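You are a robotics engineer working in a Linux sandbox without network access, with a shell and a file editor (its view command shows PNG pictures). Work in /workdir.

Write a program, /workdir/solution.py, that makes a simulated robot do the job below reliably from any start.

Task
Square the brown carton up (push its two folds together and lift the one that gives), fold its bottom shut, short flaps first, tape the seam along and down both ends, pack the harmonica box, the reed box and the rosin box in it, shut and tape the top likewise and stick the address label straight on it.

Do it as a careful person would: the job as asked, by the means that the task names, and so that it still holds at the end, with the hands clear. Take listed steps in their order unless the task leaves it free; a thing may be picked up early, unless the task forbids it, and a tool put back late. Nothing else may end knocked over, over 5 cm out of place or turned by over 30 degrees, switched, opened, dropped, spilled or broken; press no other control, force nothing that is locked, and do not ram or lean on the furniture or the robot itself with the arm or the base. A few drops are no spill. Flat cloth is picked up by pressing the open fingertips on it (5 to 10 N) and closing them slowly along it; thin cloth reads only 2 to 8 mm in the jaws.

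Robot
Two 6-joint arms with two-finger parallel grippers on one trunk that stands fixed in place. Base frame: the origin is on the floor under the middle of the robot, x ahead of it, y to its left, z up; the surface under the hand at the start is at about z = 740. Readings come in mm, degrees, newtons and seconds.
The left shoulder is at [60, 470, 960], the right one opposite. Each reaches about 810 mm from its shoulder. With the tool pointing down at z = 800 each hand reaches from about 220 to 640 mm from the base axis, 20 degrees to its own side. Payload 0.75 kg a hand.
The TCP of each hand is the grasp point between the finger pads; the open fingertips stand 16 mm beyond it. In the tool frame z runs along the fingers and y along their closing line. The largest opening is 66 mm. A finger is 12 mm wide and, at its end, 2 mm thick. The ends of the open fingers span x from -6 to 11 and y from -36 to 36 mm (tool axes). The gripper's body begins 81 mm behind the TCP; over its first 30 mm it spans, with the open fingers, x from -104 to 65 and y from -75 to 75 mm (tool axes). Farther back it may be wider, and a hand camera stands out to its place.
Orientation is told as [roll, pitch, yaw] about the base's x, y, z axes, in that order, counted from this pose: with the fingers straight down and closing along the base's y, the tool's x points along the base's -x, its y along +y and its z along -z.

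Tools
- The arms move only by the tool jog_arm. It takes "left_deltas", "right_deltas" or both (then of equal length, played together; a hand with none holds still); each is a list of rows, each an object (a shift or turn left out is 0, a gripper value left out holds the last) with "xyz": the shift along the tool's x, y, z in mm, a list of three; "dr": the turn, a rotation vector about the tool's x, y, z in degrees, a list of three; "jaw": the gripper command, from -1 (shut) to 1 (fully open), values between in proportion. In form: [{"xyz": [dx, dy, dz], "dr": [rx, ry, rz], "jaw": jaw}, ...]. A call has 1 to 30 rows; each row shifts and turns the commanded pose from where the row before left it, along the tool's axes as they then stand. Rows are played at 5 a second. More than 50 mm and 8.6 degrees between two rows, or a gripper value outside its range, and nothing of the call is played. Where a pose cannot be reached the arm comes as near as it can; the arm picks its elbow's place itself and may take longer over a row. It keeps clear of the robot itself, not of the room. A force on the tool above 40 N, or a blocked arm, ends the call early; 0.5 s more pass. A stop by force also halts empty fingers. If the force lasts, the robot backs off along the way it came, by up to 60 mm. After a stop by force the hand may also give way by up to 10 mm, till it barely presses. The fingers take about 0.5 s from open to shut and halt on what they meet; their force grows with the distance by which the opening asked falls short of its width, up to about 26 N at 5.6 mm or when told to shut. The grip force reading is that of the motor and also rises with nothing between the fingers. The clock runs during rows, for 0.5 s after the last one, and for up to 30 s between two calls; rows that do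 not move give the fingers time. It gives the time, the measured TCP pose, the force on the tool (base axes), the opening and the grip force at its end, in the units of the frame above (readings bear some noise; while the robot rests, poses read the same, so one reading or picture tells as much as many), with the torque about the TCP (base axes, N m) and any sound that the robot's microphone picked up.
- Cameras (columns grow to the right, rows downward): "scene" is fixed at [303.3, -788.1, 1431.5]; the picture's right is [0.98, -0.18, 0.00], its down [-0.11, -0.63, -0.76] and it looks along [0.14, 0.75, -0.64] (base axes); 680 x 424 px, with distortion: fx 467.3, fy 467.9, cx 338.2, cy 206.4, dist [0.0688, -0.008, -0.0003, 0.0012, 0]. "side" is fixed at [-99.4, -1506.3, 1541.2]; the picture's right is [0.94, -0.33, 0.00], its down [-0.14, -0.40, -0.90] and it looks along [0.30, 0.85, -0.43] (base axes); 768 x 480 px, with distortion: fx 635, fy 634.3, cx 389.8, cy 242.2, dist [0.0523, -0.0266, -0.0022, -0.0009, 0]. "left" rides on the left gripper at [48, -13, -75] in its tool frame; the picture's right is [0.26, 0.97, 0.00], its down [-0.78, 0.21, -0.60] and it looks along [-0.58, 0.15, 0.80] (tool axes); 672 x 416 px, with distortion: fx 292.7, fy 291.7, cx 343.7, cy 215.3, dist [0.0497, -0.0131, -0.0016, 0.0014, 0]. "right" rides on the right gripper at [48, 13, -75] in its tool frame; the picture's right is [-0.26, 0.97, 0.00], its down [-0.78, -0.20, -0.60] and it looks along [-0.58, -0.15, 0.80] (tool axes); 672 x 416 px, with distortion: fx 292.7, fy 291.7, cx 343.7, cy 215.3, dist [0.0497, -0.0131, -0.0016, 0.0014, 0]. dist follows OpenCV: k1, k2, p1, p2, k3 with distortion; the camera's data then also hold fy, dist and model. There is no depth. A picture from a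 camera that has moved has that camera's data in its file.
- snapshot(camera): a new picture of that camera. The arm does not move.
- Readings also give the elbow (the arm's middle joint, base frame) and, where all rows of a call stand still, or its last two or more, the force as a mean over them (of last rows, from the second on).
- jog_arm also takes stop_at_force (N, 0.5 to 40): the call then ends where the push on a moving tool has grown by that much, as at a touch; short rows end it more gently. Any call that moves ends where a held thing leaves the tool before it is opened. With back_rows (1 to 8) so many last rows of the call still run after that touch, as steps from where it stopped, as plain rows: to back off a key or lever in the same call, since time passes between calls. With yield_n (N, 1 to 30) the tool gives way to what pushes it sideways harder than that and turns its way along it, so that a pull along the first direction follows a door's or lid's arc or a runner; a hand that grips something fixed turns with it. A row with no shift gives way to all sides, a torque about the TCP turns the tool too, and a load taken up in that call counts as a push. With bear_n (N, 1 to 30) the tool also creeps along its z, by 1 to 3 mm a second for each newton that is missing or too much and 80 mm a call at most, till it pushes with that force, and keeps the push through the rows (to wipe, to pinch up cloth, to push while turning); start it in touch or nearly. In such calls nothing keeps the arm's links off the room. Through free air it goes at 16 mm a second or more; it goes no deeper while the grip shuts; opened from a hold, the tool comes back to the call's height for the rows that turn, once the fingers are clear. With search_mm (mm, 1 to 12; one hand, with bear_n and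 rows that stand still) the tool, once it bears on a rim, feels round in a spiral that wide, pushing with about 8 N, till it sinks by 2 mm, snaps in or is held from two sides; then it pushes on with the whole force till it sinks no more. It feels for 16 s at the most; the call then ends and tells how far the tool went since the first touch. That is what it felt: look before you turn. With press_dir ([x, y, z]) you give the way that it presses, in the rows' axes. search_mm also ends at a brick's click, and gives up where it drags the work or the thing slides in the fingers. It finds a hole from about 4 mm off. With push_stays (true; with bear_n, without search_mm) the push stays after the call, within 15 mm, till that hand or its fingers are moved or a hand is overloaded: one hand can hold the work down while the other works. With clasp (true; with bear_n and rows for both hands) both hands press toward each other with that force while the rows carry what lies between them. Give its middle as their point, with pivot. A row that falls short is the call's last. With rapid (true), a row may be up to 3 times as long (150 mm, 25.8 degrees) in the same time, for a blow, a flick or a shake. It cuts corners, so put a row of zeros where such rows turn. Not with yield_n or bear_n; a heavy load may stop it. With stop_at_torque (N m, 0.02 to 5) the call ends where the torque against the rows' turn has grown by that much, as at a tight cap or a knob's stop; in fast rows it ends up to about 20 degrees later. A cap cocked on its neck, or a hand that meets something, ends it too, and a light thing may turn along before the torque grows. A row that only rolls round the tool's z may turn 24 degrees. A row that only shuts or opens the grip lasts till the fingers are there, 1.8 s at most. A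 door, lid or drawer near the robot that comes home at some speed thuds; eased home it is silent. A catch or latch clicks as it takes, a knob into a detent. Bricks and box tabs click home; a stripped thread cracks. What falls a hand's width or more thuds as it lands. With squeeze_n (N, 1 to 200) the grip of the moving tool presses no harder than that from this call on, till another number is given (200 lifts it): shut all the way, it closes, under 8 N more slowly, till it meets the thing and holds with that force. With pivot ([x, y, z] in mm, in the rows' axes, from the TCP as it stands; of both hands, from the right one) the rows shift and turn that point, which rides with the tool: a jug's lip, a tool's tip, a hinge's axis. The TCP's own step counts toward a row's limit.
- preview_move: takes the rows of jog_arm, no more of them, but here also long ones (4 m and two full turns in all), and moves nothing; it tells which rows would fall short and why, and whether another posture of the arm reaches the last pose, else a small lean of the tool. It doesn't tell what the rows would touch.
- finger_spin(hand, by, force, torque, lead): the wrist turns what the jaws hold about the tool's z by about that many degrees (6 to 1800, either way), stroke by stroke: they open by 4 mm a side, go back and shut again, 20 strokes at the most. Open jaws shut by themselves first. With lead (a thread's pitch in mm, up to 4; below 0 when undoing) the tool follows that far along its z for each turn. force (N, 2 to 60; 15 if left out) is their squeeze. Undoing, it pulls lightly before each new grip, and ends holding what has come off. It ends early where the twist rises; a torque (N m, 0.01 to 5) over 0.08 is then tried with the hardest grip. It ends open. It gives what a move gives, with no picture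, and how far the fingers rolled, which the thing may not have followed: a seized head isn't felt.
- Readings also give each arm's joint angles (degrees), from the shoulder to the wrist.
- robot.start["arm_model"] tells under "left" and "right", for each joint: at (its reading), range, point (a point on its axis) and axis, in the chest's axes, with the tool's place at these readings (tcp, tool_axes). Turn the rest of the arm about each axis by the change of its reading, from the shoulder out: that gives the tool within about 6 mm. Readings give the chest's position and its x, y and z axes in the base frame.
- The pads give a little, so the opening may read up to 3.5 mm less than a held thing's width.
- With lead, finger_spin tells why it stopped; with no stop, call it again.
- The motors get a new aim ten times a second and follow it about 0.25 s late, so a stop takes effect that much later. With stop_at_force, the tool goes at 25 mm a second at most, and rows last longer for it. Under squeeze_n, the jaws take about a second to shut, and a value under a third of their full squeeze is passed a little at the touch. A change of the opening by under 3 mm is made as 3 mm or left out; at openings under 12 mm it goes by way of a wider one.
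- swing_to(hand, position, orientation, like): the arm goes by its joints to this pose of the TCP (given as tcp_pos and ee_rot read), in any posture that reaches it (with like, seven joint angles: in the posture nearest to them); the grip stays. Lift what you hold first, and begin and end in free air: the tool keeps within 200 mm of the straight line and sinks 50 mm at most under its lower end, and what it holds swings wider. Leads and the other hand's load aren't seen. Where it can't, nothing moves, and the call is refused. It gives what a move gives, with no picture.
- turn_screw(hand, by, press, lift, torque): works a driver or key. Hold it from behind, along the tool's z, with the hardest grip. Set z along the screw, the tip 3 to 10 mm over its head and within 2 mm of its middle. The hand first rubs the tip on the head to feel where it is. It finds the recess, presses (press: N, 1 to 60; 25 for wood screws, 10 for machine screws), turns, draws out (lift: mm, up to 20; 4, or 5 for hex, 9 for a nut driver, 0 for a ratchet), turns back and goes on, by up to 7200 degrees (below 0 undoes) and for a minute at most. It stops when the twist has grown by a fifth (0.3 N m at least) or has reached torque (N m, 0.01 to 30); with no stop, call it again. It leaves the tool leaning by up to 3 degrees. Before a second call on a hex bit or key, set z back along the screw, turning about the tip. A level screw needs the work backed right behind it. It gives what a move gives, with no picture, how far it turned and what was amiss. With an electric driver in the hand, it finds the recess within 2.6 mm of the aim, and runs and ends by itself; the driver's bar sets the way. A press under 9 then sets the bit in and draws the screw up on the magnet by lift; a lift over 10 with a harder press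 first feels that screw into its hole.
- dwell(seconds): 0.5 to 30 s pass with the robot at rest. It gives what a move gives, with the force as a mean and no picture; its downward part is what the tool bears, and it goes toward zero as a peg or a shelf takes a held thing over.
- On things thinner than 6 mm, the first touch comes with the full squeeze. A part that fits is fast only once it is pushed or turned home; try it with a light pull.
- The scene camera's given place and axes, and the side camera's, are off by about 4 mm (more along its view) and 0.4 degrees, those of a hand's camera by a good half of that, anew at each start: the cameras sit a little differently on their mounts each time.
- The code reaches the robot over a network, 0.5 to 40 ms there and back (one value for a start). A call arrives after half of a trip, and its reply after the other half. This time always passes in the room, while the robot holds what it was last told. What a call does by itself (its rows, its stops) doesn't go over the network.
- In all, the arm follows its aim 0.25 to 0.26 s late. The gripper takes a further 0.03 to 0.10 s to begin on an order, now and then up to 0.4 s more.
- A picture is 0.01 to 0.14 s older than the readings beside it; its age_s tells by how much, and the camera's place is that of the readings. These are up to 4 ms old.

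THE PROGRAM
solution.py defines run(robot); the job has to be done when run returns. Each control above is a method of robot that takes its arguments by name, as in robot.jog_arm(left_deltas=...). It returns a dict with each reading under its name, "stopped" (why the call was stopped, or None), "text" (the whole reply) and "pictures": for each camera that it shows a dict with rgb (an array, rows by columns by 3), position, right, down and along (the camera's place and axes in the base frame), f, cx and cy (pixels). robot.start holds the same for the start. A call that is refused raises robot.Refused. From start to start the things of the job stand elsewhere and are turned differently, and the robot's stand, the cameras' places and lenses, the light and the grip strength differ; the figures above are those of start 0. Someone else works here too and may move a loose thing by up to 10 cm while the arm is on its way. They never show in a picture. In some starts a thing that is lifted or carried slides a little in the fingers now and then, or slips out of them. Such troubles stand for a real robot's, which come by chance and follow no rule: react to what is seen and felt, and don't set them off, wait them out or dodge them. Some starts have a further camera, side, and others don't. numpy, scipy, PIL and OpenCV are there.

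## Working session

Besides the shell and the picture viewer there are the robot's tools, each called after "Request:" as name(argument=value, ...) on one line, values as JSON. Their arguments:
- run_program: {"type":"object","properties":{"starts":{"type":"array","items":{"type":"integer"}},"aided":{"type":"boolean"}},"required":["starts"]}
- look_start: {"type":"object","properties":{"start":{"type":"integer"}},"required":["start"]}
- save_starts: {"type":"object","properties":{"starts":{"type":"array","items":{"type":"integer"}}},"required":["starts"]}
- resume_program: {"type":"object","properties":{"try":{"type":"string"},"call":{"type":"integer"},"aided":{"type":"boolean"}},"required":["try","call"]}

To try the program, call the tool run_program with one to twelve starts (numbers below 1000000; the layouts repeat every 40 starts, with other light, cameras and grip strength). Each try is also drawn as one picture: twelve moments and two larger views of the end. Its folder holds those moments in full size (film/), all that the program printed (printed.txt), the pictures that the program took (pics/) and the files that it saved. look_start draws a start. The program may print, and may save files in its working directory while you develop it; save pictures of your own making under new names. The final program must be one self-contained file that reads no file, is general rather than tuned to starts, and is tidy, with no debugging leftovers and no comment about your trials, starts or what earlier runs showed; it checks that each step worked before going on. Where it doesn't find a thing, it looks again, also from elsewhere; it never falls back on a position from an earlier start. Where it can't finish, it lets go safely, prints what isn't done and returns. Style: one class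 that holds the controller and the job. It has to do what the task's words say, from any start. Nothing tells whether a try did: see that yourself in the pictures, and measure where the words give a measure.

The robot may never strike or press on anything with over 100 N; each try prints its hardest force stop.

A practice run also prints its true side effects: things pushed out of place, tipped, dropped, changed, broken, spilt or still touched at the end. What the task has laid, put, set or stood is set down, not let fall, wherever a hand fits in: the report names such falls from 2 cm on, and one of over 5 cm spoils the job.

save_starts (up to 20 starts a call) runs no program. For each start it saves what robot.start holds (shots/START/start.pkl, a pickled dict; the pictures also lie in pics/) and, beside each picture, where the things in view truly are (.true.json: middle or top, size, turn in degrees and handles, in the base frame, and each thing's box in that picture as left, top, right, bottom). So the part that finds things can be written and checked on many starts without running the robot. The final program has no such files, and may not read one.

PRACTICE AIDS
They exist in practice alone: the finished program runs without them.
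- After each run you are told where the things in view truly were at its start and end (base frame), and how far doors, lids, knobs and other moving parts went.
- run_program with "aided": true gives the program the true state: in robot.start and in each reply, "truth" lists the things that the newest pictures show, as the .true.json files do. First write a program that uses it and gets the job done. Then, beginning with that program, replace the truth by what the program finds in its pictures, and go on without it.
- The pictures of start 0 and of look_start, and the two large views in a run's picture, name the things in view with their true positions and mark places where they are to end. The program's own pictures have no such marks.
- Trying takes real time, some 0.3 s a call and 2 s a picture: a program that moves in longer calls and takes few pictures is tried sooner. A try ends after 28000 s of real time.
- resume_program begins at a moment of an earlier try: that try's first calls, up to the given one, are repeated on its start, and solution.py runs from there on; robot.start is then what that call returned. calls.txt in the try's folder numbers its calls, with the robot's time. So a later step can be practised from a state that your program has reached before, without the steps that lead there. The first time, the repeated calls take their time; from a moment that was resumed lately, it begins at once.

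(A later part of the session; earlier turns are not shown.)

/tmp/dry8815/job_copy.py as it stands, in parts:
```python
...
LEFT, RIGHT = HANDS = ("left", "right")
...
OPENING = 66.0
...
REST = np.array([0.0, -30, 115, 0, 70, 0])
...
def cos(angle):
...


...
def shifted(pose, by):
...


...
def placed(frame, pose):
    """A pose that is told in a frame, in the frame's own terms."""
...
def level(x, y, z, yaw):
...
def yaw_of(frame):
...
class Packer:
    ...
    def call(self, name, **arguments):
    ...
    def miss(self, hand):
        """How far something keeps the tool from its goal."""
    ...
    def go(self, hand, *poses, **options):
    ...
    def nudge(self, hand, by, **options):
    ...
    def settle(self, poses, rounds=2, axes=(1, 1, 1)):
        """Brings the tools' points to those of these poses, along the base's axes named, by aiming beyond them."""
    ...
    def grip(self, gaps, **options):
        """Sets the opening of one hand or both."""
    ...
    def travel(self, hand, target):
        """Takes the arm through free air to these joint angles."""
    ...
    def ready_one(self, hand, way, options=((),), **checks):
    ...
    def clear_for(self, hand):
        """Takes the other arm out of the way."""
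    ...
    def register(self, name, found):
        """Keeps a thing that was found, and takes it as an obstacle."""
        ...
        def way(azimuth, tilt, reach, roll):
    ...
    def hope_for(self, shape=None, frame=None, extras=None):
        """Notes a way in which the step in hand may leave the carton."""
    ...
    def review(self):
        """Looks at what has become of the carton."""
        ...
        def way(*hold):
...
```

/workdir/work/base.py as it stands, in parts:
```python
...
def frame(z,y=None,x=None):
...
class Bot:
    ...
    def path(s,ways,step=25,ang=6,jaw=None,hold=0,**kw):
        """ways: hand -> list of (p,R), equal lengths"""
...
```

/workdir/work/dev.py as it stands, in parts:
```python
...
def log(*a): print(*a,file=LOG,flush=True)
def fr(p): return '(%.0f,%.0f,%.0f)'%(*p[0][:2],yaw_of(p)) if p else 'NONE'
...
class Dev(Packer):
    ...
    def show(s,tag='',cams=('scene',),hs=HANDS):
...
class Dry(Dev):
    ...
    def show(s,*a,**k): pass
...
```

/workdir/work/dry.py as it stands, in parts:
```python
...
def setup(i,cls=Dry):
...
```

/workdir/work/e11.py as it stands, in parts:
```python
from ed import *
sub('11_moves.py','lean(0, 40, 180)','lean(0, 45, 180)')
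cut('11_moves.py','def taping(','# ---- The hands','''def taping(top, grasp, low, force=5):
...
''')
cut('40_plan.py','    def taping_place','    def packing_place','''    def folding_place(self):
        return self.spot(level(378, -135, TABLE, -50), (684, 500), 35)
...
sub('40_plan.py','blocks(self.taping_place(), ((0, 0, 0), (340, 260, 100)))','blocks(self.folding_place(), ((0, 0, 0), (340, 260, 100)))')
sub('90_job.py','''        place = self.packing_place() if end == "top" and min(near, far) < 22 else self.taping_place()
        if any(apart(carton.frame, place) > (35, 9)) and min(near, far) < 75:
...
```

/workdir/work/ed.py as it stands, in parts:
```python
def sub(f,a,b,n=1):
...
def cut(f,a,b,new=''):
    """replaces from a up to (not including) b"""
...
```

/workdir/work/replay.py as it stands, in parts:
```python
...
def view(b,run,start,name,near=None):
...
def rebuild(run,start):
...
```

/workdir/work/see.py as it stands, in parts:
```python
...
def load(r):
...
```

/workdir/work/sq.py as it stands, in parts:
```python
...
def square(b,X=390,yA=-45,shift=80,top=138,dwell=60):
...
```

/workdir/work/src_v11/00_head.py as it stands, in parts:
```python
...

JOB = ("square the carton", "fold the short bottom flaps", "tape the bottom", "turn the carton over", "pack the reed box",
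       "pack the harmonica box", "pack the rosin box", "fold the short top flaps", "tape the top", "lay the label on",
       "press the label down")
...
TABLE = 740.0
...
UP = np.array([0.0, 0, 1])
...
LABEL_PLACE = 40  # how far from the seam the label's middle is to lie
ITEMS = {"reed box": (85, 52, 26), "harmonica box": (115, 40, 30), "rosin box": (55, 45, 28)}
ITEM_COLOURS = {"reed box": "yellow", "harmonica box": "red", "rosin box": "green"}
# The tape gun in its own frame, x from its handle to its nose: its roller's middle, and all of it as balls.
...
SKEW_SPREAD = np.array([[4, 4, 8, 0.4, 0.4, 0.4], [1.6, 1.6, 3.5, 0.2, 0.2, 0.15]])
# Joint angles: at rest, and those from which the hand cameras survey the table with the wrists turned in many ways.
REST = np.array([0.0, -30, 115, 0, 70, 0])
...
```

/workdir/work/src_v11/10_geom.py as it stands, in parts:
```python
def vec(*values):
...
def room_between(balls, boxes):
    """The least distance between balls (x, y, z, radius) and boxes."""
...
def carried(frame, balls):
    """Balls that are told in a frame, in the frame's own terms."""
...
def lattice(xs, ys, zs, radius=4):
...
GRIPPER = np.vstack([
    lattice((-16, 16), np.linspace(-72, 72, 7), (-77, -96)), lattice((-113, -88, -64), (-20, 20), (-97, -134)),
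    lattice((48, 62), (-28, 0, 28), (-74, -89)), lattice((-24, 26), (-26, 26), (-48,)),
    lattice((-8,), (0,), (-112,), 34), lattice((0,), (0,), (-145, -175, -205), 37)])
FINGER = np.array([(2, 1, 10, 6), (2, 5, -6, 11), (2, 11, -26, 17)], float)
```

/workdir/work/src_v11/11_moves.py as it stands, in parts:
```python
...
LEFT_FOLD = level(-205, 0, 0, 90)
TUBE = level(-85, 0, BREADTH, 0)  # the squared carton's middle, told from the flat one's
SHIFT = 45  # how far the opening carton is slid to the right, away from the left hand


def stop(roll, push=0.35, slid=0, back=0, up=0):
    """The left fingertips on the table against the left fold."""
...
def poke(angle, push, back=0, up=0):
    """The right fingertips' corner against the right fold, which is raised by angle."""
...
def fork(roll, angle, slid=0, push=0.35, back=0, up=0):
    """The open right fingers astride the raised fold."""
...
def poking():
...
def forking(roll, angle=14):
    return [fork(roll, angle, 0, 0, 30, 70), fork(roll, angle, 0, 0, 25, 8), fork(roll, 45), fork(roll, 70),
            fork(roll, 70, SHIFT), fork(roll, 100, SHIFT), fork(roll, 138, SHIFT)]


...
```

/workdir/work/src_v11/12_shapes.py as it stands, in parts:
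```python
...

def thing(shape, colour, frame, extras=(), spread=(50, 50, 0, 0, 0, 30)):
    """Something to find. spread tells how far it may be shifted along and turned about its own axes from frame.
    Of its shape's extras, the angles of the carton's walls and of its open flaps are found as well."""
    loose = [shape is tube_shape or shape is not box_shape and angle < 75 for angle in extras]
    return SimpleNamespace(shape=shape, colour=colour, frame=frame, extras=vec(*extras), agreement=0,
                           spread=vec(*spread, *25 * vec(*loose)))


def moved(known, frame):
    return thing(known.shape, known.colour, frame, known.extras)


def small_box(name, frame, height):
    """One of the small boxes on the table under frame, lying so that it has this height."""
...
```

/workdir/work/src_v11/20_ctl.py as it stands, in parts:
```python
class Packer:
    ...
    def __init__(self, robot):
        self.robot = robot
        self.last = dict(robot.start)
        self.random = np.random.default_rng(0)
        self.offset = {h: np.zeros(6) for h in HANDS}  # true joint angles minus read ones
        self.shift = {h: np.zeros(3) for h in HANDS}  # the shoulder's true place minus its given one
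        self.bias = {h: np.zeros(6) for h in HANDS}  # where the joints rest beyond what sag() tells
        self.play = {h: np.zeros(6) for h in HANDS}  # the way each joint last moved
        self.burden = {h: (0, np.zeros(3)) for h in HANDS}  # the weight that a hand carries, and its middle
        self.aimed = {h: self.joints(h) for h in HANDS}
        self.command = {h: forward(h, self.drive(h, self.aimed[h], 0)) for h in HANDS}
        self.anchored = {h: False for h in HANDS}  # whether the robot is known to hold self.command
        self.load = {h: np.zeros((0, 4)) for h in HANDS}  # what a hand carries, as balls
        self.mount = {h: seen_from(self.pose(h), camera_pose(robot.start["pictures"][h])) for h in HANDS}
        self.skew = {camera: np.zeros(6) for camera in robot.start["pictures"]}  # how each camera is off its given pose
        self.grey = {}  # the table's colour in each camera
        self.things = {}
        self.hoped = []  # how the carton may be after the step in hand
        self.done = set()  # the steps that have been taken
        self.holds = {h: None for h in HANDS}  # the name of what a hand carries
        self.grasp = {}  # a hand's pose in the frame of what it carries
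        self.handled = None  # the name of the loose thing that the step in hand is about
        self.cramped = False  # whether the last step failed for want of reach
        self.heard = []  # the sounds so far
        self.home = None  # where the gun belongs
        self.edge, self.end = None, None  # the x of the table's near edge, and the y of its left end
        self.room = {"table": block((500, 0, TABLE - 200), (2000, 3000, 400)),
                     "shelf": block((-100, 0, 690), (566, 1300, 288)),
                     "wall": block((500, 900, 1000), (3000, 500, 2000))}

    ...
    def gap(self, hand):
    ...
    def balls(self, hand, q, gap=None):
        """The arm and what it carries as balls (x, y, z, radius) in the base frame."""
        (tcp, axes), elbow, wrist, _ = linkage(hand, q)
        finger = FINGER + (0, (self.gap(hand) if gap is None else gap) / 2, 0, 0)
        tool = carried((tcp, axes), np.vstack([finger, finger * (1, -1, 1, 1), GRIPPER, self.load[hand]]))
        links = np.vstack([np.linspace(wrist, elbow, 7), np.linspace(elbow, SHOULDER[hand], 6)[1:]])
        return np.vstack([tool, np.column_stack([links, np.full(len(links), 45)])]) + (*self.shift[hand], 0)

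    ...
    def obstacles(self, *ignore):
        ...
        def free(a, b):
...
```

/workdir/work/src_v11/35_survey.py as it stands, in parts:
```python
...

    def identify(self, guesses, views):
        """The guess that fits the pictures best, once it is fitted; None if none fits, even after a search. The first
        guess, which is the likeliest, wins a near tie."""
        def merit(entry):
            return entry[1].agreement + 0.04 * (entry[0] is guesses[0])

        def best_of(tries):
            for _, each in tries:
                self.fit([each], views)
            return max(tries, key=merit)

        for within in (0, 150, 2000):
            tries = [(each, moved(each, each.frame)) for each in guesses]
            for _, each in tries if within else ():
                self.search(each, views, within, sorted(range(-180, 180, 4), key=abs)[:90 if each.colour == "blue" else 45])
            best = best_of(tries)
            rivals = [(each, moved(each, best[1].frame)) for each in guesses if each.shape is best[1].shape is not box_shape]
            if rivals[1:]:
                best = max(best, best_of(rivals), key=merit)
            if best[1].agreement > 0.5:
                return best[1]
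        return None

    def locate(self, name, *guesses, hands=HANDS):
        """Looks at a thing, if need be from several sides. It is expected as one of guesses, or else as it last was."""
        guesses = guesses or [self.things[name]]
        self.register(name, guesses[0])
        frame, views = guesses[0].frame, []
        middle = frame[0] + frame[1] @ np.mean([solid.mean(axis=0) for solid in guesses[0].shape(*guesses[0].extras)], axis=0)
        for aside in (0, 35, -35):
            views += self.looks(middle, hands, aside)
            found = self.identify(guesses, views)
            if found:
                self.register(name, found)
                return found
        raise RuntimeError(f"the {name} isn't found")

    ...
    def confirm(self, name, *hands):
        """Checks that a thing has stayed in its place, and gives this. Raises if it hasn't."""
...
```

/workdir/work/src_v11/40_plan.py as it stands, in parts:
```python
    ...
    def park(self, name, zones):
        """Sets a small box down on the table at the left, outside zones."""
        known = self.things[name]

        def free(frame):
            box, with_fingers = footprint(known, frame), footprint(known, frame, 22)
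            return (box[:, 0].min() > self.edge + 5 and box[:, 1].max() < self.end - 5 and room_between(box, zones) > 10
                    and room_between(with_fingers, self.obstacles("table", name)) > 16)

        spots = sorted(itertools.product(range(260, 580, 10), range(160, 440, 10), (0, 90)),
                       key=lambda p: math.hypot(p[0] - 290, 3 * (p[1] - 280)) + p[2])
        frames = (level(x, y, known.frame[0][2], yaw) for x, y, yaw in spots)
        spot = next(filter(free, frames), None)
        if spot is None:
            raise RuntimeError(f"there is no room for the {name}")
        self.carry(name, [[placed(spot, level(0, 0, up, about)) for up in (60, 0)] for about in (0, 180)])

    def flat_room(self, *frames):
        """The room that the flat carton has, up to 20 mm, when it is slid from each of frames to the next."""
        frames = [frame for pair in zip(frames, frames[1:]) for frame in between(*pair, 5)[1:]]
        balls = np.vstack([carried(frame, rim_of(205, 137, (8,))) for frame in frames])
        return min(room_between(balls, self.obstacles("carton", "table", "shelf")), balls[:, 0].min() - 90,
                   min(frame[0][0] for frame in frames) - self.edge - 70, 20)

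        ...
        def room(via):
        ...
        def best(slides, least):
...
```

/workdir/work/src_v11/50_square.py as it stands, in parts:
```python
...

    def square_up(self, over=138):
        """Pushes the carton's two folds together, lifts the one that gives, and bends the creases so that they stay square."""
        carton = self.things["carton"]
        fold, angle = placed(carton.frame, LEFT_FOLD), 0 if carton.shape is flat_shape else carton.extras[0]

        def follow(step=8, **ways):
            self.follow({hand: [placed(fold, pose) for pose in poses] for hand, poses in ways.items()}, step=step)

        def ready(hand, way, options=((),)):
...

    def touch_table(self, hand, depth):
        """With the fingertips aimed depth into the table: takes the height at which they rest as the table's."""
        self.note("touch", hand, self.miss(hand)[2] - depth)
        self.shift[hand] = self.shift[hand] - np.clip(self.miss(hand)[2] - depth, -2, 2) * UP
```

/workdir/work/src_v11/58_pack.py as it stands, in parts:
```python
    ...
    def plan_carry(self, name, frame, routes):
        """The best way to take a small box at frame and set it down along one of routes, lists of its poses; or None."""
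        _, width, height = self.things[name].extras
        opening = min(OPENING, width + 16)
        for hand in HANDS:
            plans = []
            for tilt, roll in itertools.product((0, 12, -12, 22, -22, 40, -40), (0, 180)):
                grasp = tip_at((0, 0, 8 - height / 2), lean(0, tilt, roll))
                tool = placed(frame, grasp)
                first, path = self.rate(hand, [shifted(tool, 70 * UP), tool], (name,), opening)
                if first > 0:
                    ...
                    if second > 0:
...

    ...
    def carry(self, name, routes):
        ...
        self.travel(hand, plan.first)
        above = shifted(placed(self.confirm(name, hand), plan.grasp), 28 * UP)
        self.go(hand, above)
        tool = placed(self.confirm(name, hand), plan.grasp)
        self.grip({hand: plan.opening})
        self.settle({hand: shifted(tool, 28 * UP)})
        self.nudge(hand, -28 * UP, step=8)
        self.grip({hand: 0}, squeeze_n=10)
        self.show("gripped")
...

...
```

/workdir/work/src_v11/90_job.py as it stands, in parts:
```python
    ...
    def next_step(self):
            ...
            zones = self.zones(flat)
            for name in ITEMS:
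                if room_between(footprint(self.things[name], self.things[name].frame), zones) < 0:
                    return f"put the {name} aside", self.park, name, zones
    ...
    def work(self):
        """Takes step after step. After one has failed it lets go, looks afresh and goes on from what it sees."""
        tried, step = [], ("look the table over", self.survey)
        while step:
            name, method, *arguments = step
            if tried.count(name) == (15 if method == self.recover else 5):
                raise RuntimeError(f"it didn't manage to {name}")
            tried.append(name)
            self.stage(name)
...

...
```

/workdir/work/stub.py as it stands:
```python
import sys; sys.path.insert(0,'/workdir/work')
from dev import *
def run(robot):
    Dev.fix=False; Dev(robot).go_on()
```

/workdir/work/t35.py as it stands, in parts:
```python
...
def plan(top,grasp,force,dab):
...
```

View /workdir/work/c1.png

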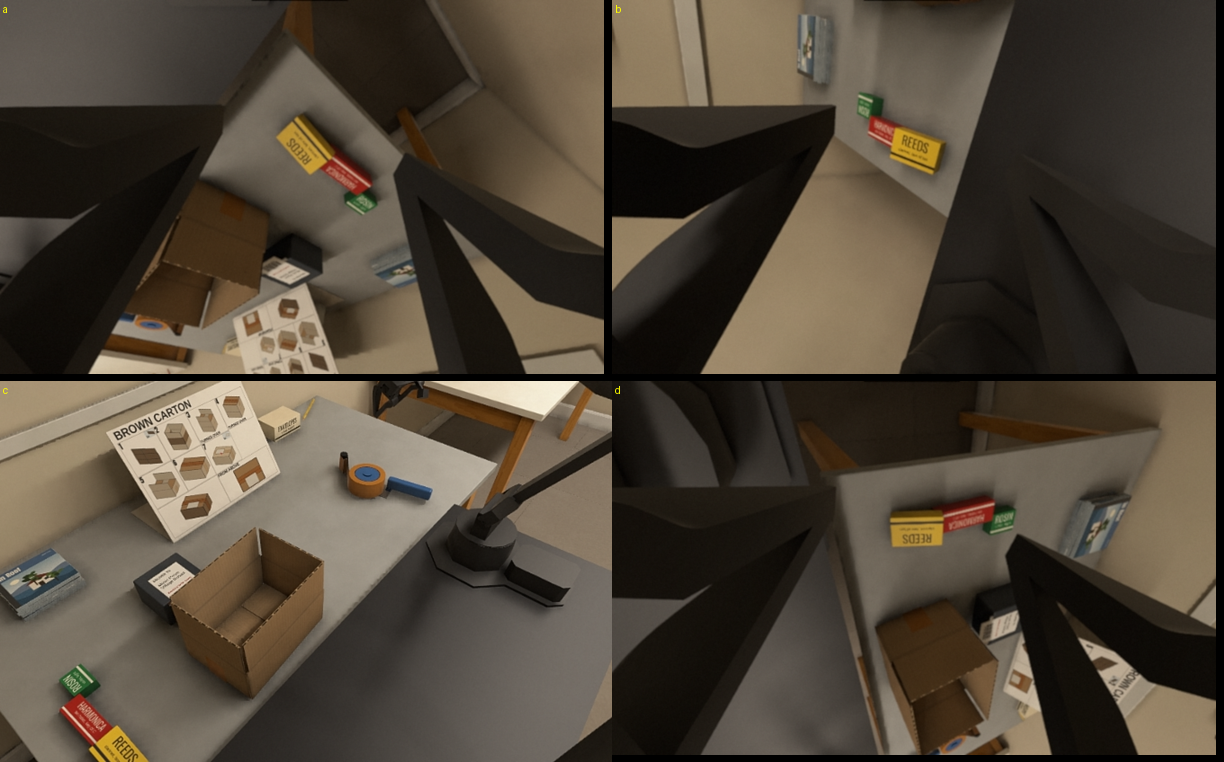

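```bash
cd /workdir; cat work/ed.py; cat > /tmp/e1.py <<'E'
import sys; sys.path.insert(0,'/workdir/work')
from ed import *
# loose fit
sub('12_shapes.py','''def thing(shape, colour, frame, extras=(), spread=(50, 50, 0, 0, 0, 30)):''','''def thing(shape, colour, frame, extras=(), spread=LYING):''')
sub('12_shapes.py','''def moved(known, frame):
    return thing(known.shape, known.colour, frame, known.extras)''','''def moved(known, frame, spread=LYING):
    return thing(known.shape, known.colour, frame, known.extras, spread)''')
sub('00_head.py','''# Joint angles: at rest''','''# How far a thing may be shifted along and turned about its own axes when it lies on the table, or aslant on something else.
LYING, ASLANT = (50, 50, 0, 0, 0, 30), (50, 50, 15, 20, 20, 30)
# Joint angles: at rest''')
sub('35_survey.py','def identify(self, guesses, views):','def identify(self, guesses, views, spread=LYING):')
sub('35_survey.py','tries = [(each, moved(each, each.frame)) for each in guesses]','tries = [(each, moved(each, each.frame, spread)) for each in guesses]')
sub('35_survey.py','rivals = [(each, moved(each, best[1].frame)) for','rivals = [(each, moved(each, best[1].frame, spread)) for')
sub('35_survey.py','''            found = self.identify(guesses, views)
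            if found:
''','''            found = self.identify(guesses, views) or aside and self.identify(guesses, views, ASLANT)
            if found:
                if name == "carton" and aside:
                    height = next(each.frame[0][2] for each in guesses if each.shape is found.shape)
                    found.frame = level(*found.frame[0][:2], height, yaw_of(found.frame))
''')
# boxes that lie aslant
sub('58_pack.py','[shifted(tool, 70 * UP), tool], (name,), opening)','[shifted(tool, 70 * frame[1][:, 2]), tool], (name,), opening)')
sub('58_pack.py','''        above = shifted(placed(self.confirm(name, hand), plan.grasp), 28 * UP)
        self.go(hand, above)
        tool = placed(self.confirm(name, hand), plan.grasp)
        self.grip({hand: plan.opening})
        self.settle({hand: shifted(tool, 28 * UP)})
        self.nudge(hand, -28 * UP, step=8)
''','''        rise = 28 * self.things[name].frame[1][:, 2]
        self.go(hand, shifted(placed(self.confirm(name, hand), plan.grasp), rise))
        tool = placed(self.confirm(name, hand), plan.grasp)
        self.grip({hand: plan.opening})
        self.settle({hand: shifted(tool, rise)})
        self.nudge(hand, -rise, step=8)
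''')
sub('40_plan.py','frames = (level(x, y, known.frame[0][2], yaw) for x, y, yaw in spots)','frames = (level(x, y, TABLE + known.extras[2] / 2, yaw) for x, y, yaw in spots)')
E
python3 /tmp/e1.py; cat > /tmp/t1.py <<'E'
import sys; sys.path.insert(0,'/workdir/work')
from replay import *
b=rebuild('081',155)
for names in (('547_left','548_scene','549_side','552_left','553_scene','554_side'),('547_left','548_scene','549_side','552_left','553_scene','554_side','557_left','558_scene','559_side')):
  V=[view(b,'081',155,n) for n in names]
  for start in (level(310,300,753,0),level(330,290,753,20),level(280,330,753,180)):
    G=[small_box('reed box',start,h) for h in ITEMS['reed box'][::-1]]
    t0=time.time(); r=b.identify(G,V); t1=time.time(); r2=b.identify(G,V,ASLANT)
    print(r and r.agreement, r2 and (r2.agreement,r2.frame[0],yaw_of(r2.frame),r2.frame[1][:,2]*100,r2.extras),t1-t0,time.time()-t1)
b=rebuild('081',159)
V=[view(b,'081',159,n) for n in ('336_left','338_right','339_scene','340_side','342_left','344_right','345_scene','346_side')]
G=[thing(flat_shape,'brown',level(450,-270,TABLE,-104))]
r=b.identify(G,V); r2=b.identify(G,V,ASLANT);print(r and r.agreement, r2 and (r2.agreement,r2.frame[0],yaw_of(r2.frame),r2.frame[1][:,2]*100,r2.extras))
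print(b.edge,[(int(m[1]),int(m[0]-h[0])) for m,a,h in b.room['clutter'] if -500<m[1]<100])
E
python3 /tmp/t1.py
```

```text
def sub(f,a,b,n=1):
    p='/workdir/work/src/'+f; s=open(p).read(); assert a in s,(f,a); open(p,'w').write(s.replace(a,b) if n==0 else s.replace(a,b,n))
def cut(f,a,b,new=''):
    """replaces from a up to (not including) b"""
    p='/workdir/work/src/'+f; s=open(p).read(); i=s.index(a); j=s.index(b,i) if b else len(s); open(p,'w').write(s[:i]+new+s[j:])
None (np.float64(0.6608695652173913), array([324.7, 306.8, 768.4]), -0.11245365601256443, array([-38.7,   2.5,  92.2]), array([85., 52., 26.])) 5.686844348907471 0.10751223564147949
None (np.float64(0.6608695652173913), array([324.7, 306.8, 768.4]), -0.10879352004100208, array([-38.7,   2.6,  92.2]), array([85., 52., 26.])) 5.816302061080933 0.1142740249633789
None (np.float64(0.6608695652173913), array([324.7, 306.8, 768.3]), 179.8813334191761, array([-38.7,   2.5,  92.2]), array([85., 52., 26.])) 5.852587938308716 2.9174816608428955
None (np.float64(0.6242774566473989), array([324.6, 307. , 768.1]), -0.014033780613762776, array([-38.6,   0.4,  92.3]), array([85., 52., 26.])) 6.10230827331543 0.15716171264648438
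None (np.float64(0.6184971098265896), array([324.6, 307. , 768. ]), -0.029274885436740807, array([-38.5,   0.4,  92.3]), array([85., 52., 26.])) 6.256187438964844 0.16573524475097656
None (np.float64(0.6529411764705882), array([324.6, 306.9, 767.9]), 179.8959515970263, array([-38.4,   3. ,  92.3]), array([85., 52., 26.])) 6.1153974533081055 3.296005964279175
True
None (np.float64(0.7494481236203091), array([ 456.1, -260.6,  740.5]), -110.48239556895278, array([-1.3, -3.5, 99.9]), array([], dtype=float64))
220.0 [(-460, 672), (-400, 672), (-340, 690), (-280, 690), (-220, 690), (-160, 690), (-100, 690), (-40, 798), (20, 834), (80, 834)]
```

```bash
cd /workdir; cat > /tmp/e2.py <<'E'
import sys; sys.path.insert(0,'/workdir/work')
from ed import *
sub('10_geom.py','''lattice((48, 62), (-28, 0, 28), (-74, -89)), lattice((-24, 26), (-26, 26), (-48,)),
''','''lattice((48, 62), (-28, 0, 28), (-74, -89)),
''')
sub('10_geom.py','''(2, 11, -26, 17)], float)
''','''(2, 11, -26, 17)], float)
KNUCKLE = np.vstack([lattice((-20, 2, 23), (20,), (-47,), 7), lattice((-13, 13), (20,), (-63,), 7)])
''')
sub('20_ctl.py','''        finger = FINGER + (0, (self.gap(hand) if gap is None else gap) / 2, 0, 0)
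        tool = carried((tcp, axes), np.vstack([finger, finger * (1, -1, 1, 1), GRIPPER, self.load[hand]]))
''','''        opened = vec(0, (self.gap(hand) if gap is None else gap) / 2, 0, 0)
        jaws = [(piece + opened) * (1, side, 1, 1) for piece in (FINGER, KNUCKLE) for side in (1, -1)]
        tool = carried((tcp, axes), np.vstack([*jaws, GRIPPER, self.load[hand]]))
''')
sub('40_plan.py','''        return min(room_between(balls, self.obstacles("carton", "table", "shelf")), balls[:, 0].min() - 90,
                   min(frame[0][0] for frame in frames) - self.edge - 70, 20)''','''        return min(room_between(balls, self.obstacles("carton", "table", "shelf")), room_between(balls, self.room["clutter"]) - 40,
                   balls[:, 0].min() - 90, min(frame[0][0] for frame in frames) - self.edge - 70, 20)''')
sub('00_head.py','''"turn the carton over", "pack the reed box",
       "pack the harmonica box", "pack the rosin box",''','''"turn the carton over",
       "pack the harmonica box", "pack the reed box", "pack the rosin box",''')
sub('00_head.py','''ITEMS = {"reed box": (85, 52, 26), "harmonica box": (115, 40, 30), "rosin box": (55, 45, 28)}
ITEM_COLOURS = {"reed box": "yellow", "harmonica box": "red", "rosin box": "green"}''','''ITEMS = {"harmonica box": (115, 40, 30), "reed box": (85, 52, 26), "rosin box": (55, 45, 28)}
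ITEM_COLOURS = {"harmonica box": "red", "reed box": "yellow", "rosin box": "green"}''')
E
python3 /tmp/e2.py; cat work/dryall; python3 work/dry.py "[26]" v | grep -i "box" | head -20
```

```text
#!/bin/bash
cd /workdir/work; export OMP_NUM_THREADS=1 OPENBLAS_NUM_THREADS=1
(python3 dry.py "list(${1:-range(40)})[::2]" > /tmp/d1.txt 2>&1 & python3 dry.py "list(${1:-range(40)})[1::2]" > /tmp/d2.txt 2>&1; wait)
cat /tmp/d1.txt /tmp/d2.txt | grep " OK " | awk '{printf "%s(%s) ",$1,$NF}'; echo; cat /tmp/d1.txt /tmp/d2.txt | grep -v "^Couldn\| OK \|^$" | cut -c1-220
== put the harmonica box aside
harmonica box left [ 0.  0. -1.] score 22
== put the reed box aside
reed box left [-0.2  0.  -1. ] score 7
== put the rosin box aside
rosin box left [ 0.  0. -1.] score 24
== pack the harmonica box
harmonica box left [-0.2  0.  -1. ] score 2
== pack the reed box
reed box left [-0.2  0.  -1. ] score 3
== pack the rosin box
rosin box left [ 0.2  0.  -1. ] score 7
```

```bash
cd /workdir; SRC=/workdir/work/src_v11 python3 work/dry.py "[26]" v | grep -i "box" | head -20 | grep -v ==
```

```text
reed box left [ 0.  0. -1.] score 17
harmonica box left [ 0.  0. -1.] score 25
rosin box left [ 0.  0. -1.] score 23
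reed box left [ 0.2  0.  -1. ] score 3
harmonica box left [ 0.2  0.  -1. ] score 2
rosin box left [ 0.2  0.  -1. ] score 7
```

```bash
cd /workdir; cat > /tmp/e3.py <<'E'
import sys; sys.path.insert(0,'/workdir/work')
from ed import *
cut('50_square.py','    def square_up(self','    def touch_table','''    def follow_at(self, frame, step=8, **ways):
        """Takes one hand or both along poses that are told in a frame."""
        self.follow({hand: [placed(frame, pose) for pose in poses] for hand, poses in ways.items()}, step=step)

    def ready_at(self, frame, hand, way, rolls=(90, -90)):
        """Takes a hand to the beginning of the poses way(roll), which are told in a frame, and gives the roll that suits it."""
        options = [(roll,) for roll in rolls]
        return self.ready_one(hand, lambda roll: [placed(frame, pose) for pose in way(roll)], options, ignore=("carton",))[1][0]

    def square_up(self):
        """Opens the carton to a tube, and bends its creases so far and for so long that they spring back to square."""
        carton = self.things["carton"]
        fold, angle = placed(carton.frame, LEFT_FOLD), 0 if carton.shape is flat_shape else carton.extras[0]
        if angle < 65:
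            twist, slid = self.raise_fold(fold, angle)
        else:
            self.clear_for(RIGHT)
            self.grip({RIGHT: OPENING})
            twist, slid = self.ready_at(fold, RIGHT, lambda roll: [*forking(roll, angle)[:2], *bending(roll, 0)]), 0
            self.follow_at(fold, right=[forking(twist, angle)[1], fork(twist, angle, 0, 0, 0, 3), fork(twist, angle)])
        aside = slid + BENDING_SLIDE
        self.hoped = [thing(tube_shape, "brown", placed(carton.frame, level(aside, 0, 0, 0)), (a,)) for a in (90, 60, 15)]
        self.follow_at(fold, 6, right=bending(twist, slid))
        self.show("over")
        for _ in range(2):
            self.call("dwell", seconds=30)
        self.show("dwelt")
        self.follow_at(fold, right=[*[fork(twist, a, aside) for a in np.linspace(BENT, 88, 10)], fork(twist, 88, aside, 0, 20, 45)])
        self.show("free")
        self.review()

    def raise_fold(self, fold, angle):
        """Pushes the carton's two folds together and lifts the right one, which gives, till the walls have passed the upright.
        Gives the right hand's roll, and how far the carton has slid."""
        self.grip({LEFT: 0, RIGHT: 0})
        roll = self.ready_at(fold, LEFT, stopping)
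        if angle < 9:
            self.ready_at(fold, RIGHT, lambda _: poking(), (0,))
            self.confirm("carton")
            self.follow_at(fold, 6, left=[stop(roll, 0, 0, 12)], right=[poke(0, 0, 10, -4)])
            self.confirm("carton")
            self.hope_for(tube_shape, extras=(15,))
            self.touch_table(LEFT, 4)
            self.touch_table(RIGHT, 4.5)
            self.follow_at(fold, 6, left=[stop(roll, 0)], right=[poke(0, 0)])
            self.show("in")
            for angles in ((0, 4, 8, 16, 25, 35, 45, 55, 65), (55, 45, 35, 25)):
                pushes = np.interp(angles, (8, 25), (1.2, 0.3))
                self.follow_at(fold, left=[stop(roll, push) for push in pushes], right=list(map(poke, angles, pushes)))
            self.follow_at(fold, right=[poke(25, 0, 20, 8), poke(25, 0, 30, 60)])
            self.show("poked")
            angle = 14
        else:
            self.follow_at(fold, 6, left=[stop(roll, 0, 0, 12), stop(roll)])
        self.grip({RIGHT: OPENING})
        twist = self.ready_at(fold, RIGHT, lambda roll: forking(roll, angle))
        self.follow_at(fold, 20, right=[forking(twist, angle)[1]])
        self.follow_at(fold, right=[fork(twist, angle, 0, 0, 0, 3), *[fork(twist, a) for a in np.linspace(angle, 70, 10)[1:]]])
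        self.show("70")
        self.follow_at(fold, left=[stop(roll, 0, 0, 0, 12), stop(roll, 0, SHIFT, 0, 10)],
                       right=[fork(twist, 70), fork(twist, 70, SHIFT)])
        self.follow_at(fold, right=[fork(twist, a, SHIFT) for a in (76, 82, 87)])
        for _ in range(3):
            pushed = (self.miss(LEFT) @ fold[1])[1] + 2
            lead = pushed - (self.miss(RIGHT) @ fold[1])[1]
            self.follow_at(fold, right=[fork(twist, 87, SHIFT - lead)])
        self.show("87")
        self.follow_at(fold, 10, left=[stop(roll, 0, SHIFT, 30, 20), stop(roll, 0, SHIFT, 90, 70)],
                       right=[fork(twist, 92, SHIFT - lead), fork(twist, 100, SHIFT - (lead + pushed) / 2)])
        self.travel(LEFT, REST)
        return twist, SHIFT - pushed

''')
sub('11_moves.py','''fork(roll, 100, SHIFT), fork(roll, 138, SHIFT)]
''','''fork(roll, 100, SHIFT), fork(roll, BENT, SHIFT)]


def bending(roll, slid):
    """The fork's way beyond the upright. It ends straight down, so that the carton's underside slides to the right."""
    return [fork(roll, a, slid + max(0, BENDING_SLIDE + 170 * (cos(BENT) - cos(a)))) for a in np.linspace(104, BENT, 10)]
''')
sub('11_moves.py','''away from the left hand
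''','''away from the left hand
BENT, BENDING_SLIDE = 134.5, 62  # the angle to which its walls are bent at last, and how far it slides meanwhile
''')
E
python3 /tmp/e3.py; python3 -c "
import math
print(170*(math.cos(math.radians(110))-math.cos(math.radians(134.5))), 170*(math.cos(math.radians(110))-math.cos(math.radians(138))))"; grep -h "^free\|^over" -A1 runs/080_start10[01]/log.txt | grep -A1 "^over" | head -4; grep -h "tube_s" runs/080_start10[01]/log.txt | head -4;  grep -h "flat_s" runs/080_start100/log.txt | tail -1
```

```text
61.01115056561097 68.1911959657933
over #185 L p[ 347  471 1098] e[-1  1  2] F[ 1  0 -2] g0.0 R p[ 352 -242  871] e[ 1  4 13] F[-5 -1 30] g64.8
     carton [353.0, -243.0, 742.0] -85.0 0 btf=0 ftf=0 lbf=0 lw=135 rw=135
--
over #895 L p[364 -74 948] e[-3  0  1] F[0 0 0] g0.0 R p[ 408 -254 1085] e[-2  2  2] F[-5 -2 -2] g66.0
    case13/4 carton tube_s (360,-342,-85) [94.2] err [0.1 0.4 0.4] [-0.] a0.92 tilt 0 
    case14/3 carton tube_s (360,-342,-85) [94.2] err [-0.   0.6  0.3] [0.] a0.80 tilt 0 
    case19/4 carton tube_s (350,-372,-85) [94.2] err [-4.6  0.2 -0.1] [-0.] a0.91 tilt 0 
    case20/3 carton tube_s (350,-372,-85) [94.2] err [-4.3  0.2 -0. ] [0.] a0.80 tilt 0 
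    case12/2 carton flat_s (348,-236,-86) [] err [ 0.5 -1.1 -0.2] [] a0.71 tilt 0 
```

```bash
cd /workdir; cat > /tmp/e4.py <<'E'
import sys; sys.path.insert(0,'/workdir/work')
from ed import *
sub('40_plan.py','''        def free(frame):
''','''        def free(frame, gap):
''')
sub('40_plan.py','self.obstacles("table", name)) > 16)','self.obstacles("table", name)) > gap)')
sub('40_plan.py','''        frames = (level(x, y, TABLE + known.extras[2] / 2, yaw) for x, y, yaw in spots)
        spot = next(filter(free, frames), None)
''','''        frames = [level(x, y, TABLE + known.extras[2] / 2, yaw) for x, y, yaw in spots]
        spot = next((frame for gap in (32, 16) for frame in frames if free(frame, gap)), None)
''')
# after a failure another box goes first
sub('90_job.py','''            for name in ITEMS:
                if room_between(''','''            for name in sorted(ITEMS, key=lambda name: self.tried.count(f"put the {name} aside")):
                if room_between(''')
sub('90_job.py','''        tried, step = [], ("look the table over", self.survey)''','''        step = "look the table over", self.survey''')
sub('90_job.py','if tried.count(name) ==','if self.tried.count(name) ==')
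sub('90_job.py','            tried.append(name)','            self.tried.append(name)')
sub('20_ctl.py','''        self.done = set()  # the steps that have been taken
''','''        self.tried, self.done = [], set()  # the steps that have been begun, and those that have been taken
''')
E
python3 /tmp/e4.py; (work/dryall > /tmp/dryall.txt 2>&1; echo done >> /tmp/dryall.txt) & sleep 570; cat /tmp/d1.txt /tmp/d2.txt | cut -c1-100
```

```text
Couldn't slide the flat carton clear: there is no room or reach for the next move.
0 FAIL at slide the flat carton clear: there is no room or reach for the next move t=109 calls 62 cp
    0 slide the flat carton clear -> there is no room or reach for the next mov
     WHY left (array([ 152.3, -112. ,   10. ]), 0, -90) ['q4 0..0 q5 71..90 q6 88..97 q3>23 q2<69 sh
     WHY left (array([  69.2, -112. ,   10. ]), 13, 90) ['q4 0..1 q5 60..75 q6 -95..-88 q3>25 q2<69 
     WHY left (array([ 152.3, -112. ,   10. ]), 0, 90) ['q4 0..0 q5 71..90 q6 -91..-81 q3>22 q2<69 s
     WHY right (array([ 152.3, -112. ,   10. ]), 0, 0) ['q4 0..0 q5 38..58 q6 -28..-23 q3>88 q2<39 g
     WHY right (array([ 152.3, -112. ,   10. ]), 0, 90) ['q4 0..0 q5 38..58 q6 61..66 q3>88 q2<39 gu
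     WHY right (array([ 152.3, -112. ,   10. ]), 0, -90) ['q4 0..0 q5 37..58 q6 -118..-113 q3>89 q2<
2 OK t=1225 calls 453 cpu 25 min score 2
4 OK t=1235 calls 448 cpu 14 min score 2
6 OK t=1316 calls 492 cpu 76 min score 2
8 OK t=1208 calls 442 cpu 25 min score 2
10 OK t=1315 calls 484 cpu 47 min score 2
12 OK t=1198 calls 435 cpu 13 min score 2
14 OK t=1335 calls 493 cpu 33 min score 2
16 OK t=1197 calls 440 cpu 13 min score 1
18 OK t=1248 calls 460 cpu 25 min score 2
20 OK t=1250 calls 441 cpu 38 min score 2
22 OK t=1292 calls 478 cpu 58 min score 2
24 OK t=1192 calls 435 cpu 14 min score 2
26 OK t=1224 calls 451 cpu 16 min score 2
28 OK t=1290 calls 483 cpu 19 min score 2
30 OK t=1381 calls 513 cpu 61 min score 2
32 OK t=1216 calls 444 cpu 13 min score 2
34 OK t=1340 calls 493 cpu 65 min score 2
1 OK t=1176 calls 425 cpu 13 min score 2
3 OK t=1246 calls 456 cpu 16 min score 2
5 OK t=1309 calls 484 cpu 39 min score 2
7 OK t=1231 calls 453 cpu 13 min score 2
9 OK t=1190 calls 434 cpu 13 min score 2
11 OK t=1244 calls 450 cpu 18 min score 2
13 OK t=1254 calls 455 cpu 21 min score 2
15 OK t=1238 calls 453 cpu 14 min score 2
17 OK t=1245 calls 456 cpu 14 min score 2
19 OK t=1258 calls 454 cpu 28 min score 2
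Couldn't put the harmonica box aside: no hand finds a way to move the harmonica box.
21 FAIL at put the harmonica box aside: no hand finds a way to move the harmonica box t=0 calls 1 cp
    21 put the harmonica box aside -> no hand finds a way to move the harmonica 

23 OK t=1305 calls 487 cpu 15 min score 2
25 OK t=1232 calls 445 cpu 64 min score 2
27 OK t=1234 calls 453 cpu 28 min score 2
29 OK t=1203 calls 436 cpu 13 min score 2
31 OK t=1245 calls 453 cpu 23 min score 2
33 OK t=1192 calls 437 cpu 15 min score 2
35 OK t=1261 calls 462 cpu 51 min score 2
37 OK t=1192 calls 429 cpu 14 min score 2
39 OK t=1461 calls 531 cpu 59 min score 2
```

```bash
cd /workdir
cat /tmp/dryall.txt | cut -c1-200 | head; cat > /tmp/t2.py <<'E'
import sys; sys.path.insert(0,'/workdir/work')
from dry import *
b=setup(21)
for n,t in b.things.items(): print(n,fr(t.frame))
print(b.edge)
E
python3 /tmp/t2.py; SRC=/workdir/work/src_v11 python3 work/dry.py "[21]" v | head -14 | cut -c1-120
```

```text
2(2) 4(2) 6(2) 8(2) 10(2) 12(2) 14(2) 16(1) 18(2) 20(2) 22(2) 24(2) 26(2) 28(2) 30(2) 32(2) 34(2) 36(2) 38(2) 1(2) 3(2) 5(2) 7(2) 9(2) 11(2) 13(2) 15(2) 17(2) 19(2) 23(2) 25(2) 27(2) 29(2) 31(2) 33(2)
0 FAIL at slide the flat carton clear: there is no room or reach for the next move t=109 calls 62 cpu 9 min score 20
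    0 slide the flat carton clear -> there is no room or reach for the next mov
     WHY left (array([ 152.3, -112. ,   10. ]), 0, -90) ['q4 0..0 q5 71..90 q6 88..97 q3>23 q2<69 shelf 2 first 19']
     WHY left (array([  69.2, -112. ,   10. ]), 13, 90) ['q4 0..1 q5 60..75 q6 -95..-88 q3>25 q2<69 shelf 18 first 57']
     WHY left (array([ 152.3, -112. ,   10. ]), 0, 90) ['q4 0..0 q5 71..90 q6 -91..-81 q3>22 q2<69 shelf 1 first 19']
     WHY right (array([ 152.3, -112. ,   10. ]), 0, 0) ['q4 0..0 q5 38..58 q6 -28..-23 q3>88 q2<39 gun 49 first 57']
     WHY right (array([ 152.3, -112. ,   10. ]), 0, 90) ['q4 0..0 q5 38..58 q6 61..66 q3>88 q2<39 gun 63 first 57']
     WHY right (array([ 152.3, -112. ,   10. ]), 0, -90) ['q4 0..0 q5 37..58 q6 -118..-113 q3>89 q2<38 gun 51 first 57']
21 FAIL at put the harmonica box aside: no hand finds a way to move the harmonica box t=0 calls 1 cpu 8 min score 0
carton (349,-296,-77)
gun (414,-592,8)
label (534,-40,3)
harmonica box (213,57,88)
reed box (301,23,-102)
rosin box (277,199,143)
211.0
21 OK t=1315 calls 482 cpu 50 min score 2
== look the table over
== put the reed box aside
reed box left [ 0.2  0.  -1. ] score 28
== put the harmonica box aside
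chosen ('left', (array([ 0., 11., 15.]), 0, -90)) score 8
chosen ('left', (-46.58483344401282, 48, 470, 45)) score 32
harmonica box left [-0.4  0.  -0.9] score 14
== put the rosin box aside
rosin box left [ 0.  0. -1.] score 24
== slide the flat carton clear
chosen ('right', (array([ 0.,  0., 10.]), 0, 0)) score 32
chosen ('left', (-83.07745493578552, 48, 470, -45)) score 32
chosen ('right', (26.369084207472994, 35, 470, 0)) score 32
```

```bash
cd /workdir; cat > /tmp/e5.py <<'E'
import sys; sys.path.insert(0,'/workdir/work')
from ed import *
sub('90_job.py','''            for name in sorted(ITEMS, key=lambda name: self.tried.count(f"put the {name} aside")):
''','''            for name in sorted(ITEMS, key=lambda name: (self.tried.count(f"put the {name} aside"), -ITEMS[name][1])):
''')
E
python3 /tmp/e5.py; cat > /tmp/t2.py <<'E'
import sys; sys.path.insert(0,'/workdir/work')
from dry import *
import dev
class D(Dry):
    def square_up(s,*a): raise SystemExit
    def slide_flat(s,*a): raise SystemExit
    def note(s,*a): s.notes.append(' '.join(str(x) for x in a))
b=setup(26,D)
b.register('reed box',small_box('reed box',level(374,98,0,-87),26))
for n,t in b.things.items(): print(n,fr(t.frame))
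try: b.work()
except SystemExit: pass
print('\n'.join(n[:120] for n in b.notes))
E
python3 /tmp/t2.py
```

```text
carton (404,-292,-94)
gun (531,-574,-7)
label (477,113,-8)
harmonica box (298,41,-80)
reed box (374,98,-87)
rosin box (323,176,-80)
== look the table over
== put the reed box aside
chosen ('left', (array([ 0.,  0., 13.]), 13, 0)) score 23
chosen ('left', (-40.212667633886866, 35, 470, 45)) score 32
reed box left [ 0.  0. -1.] score 9
== put the rosin box aside
rosin box left [ 0.  0. -1.] score 28
== put the harmonica box aside
harmonica box left [ 0.2  0.  -1. ] score 28
== slide the flat carton clear
```

```bash
cd /workdir; cp solution.py work/solution_081.py; cp work/stub.py solution.py; cat > work/summ <<'E'
#!/bin/bash
# summ RUN : troubles, label place and end of each start
for d in /workdir/runs/$1_start*; do echo "--- ${d##*_}: $(grep -h 'FINISHED\|FAILED' $d/log.txt | cut -c1-90) $(grep -h LABEL $d/log.txt | tail -1 | cut -c1-50)"; awk '/^== /{st=$2" "$3" "$6" "$7" "$8" "$9" "$10} /TROUBLE|NO RIP|BAD|NOT FOUND|astray/{print "   ",st,":",substr($0,1,125)}' $d/log.txt | sed 's/  */ /g' | head -${2:-10}; done
E
chmod +x work/summ
```

```text
(no output)
```

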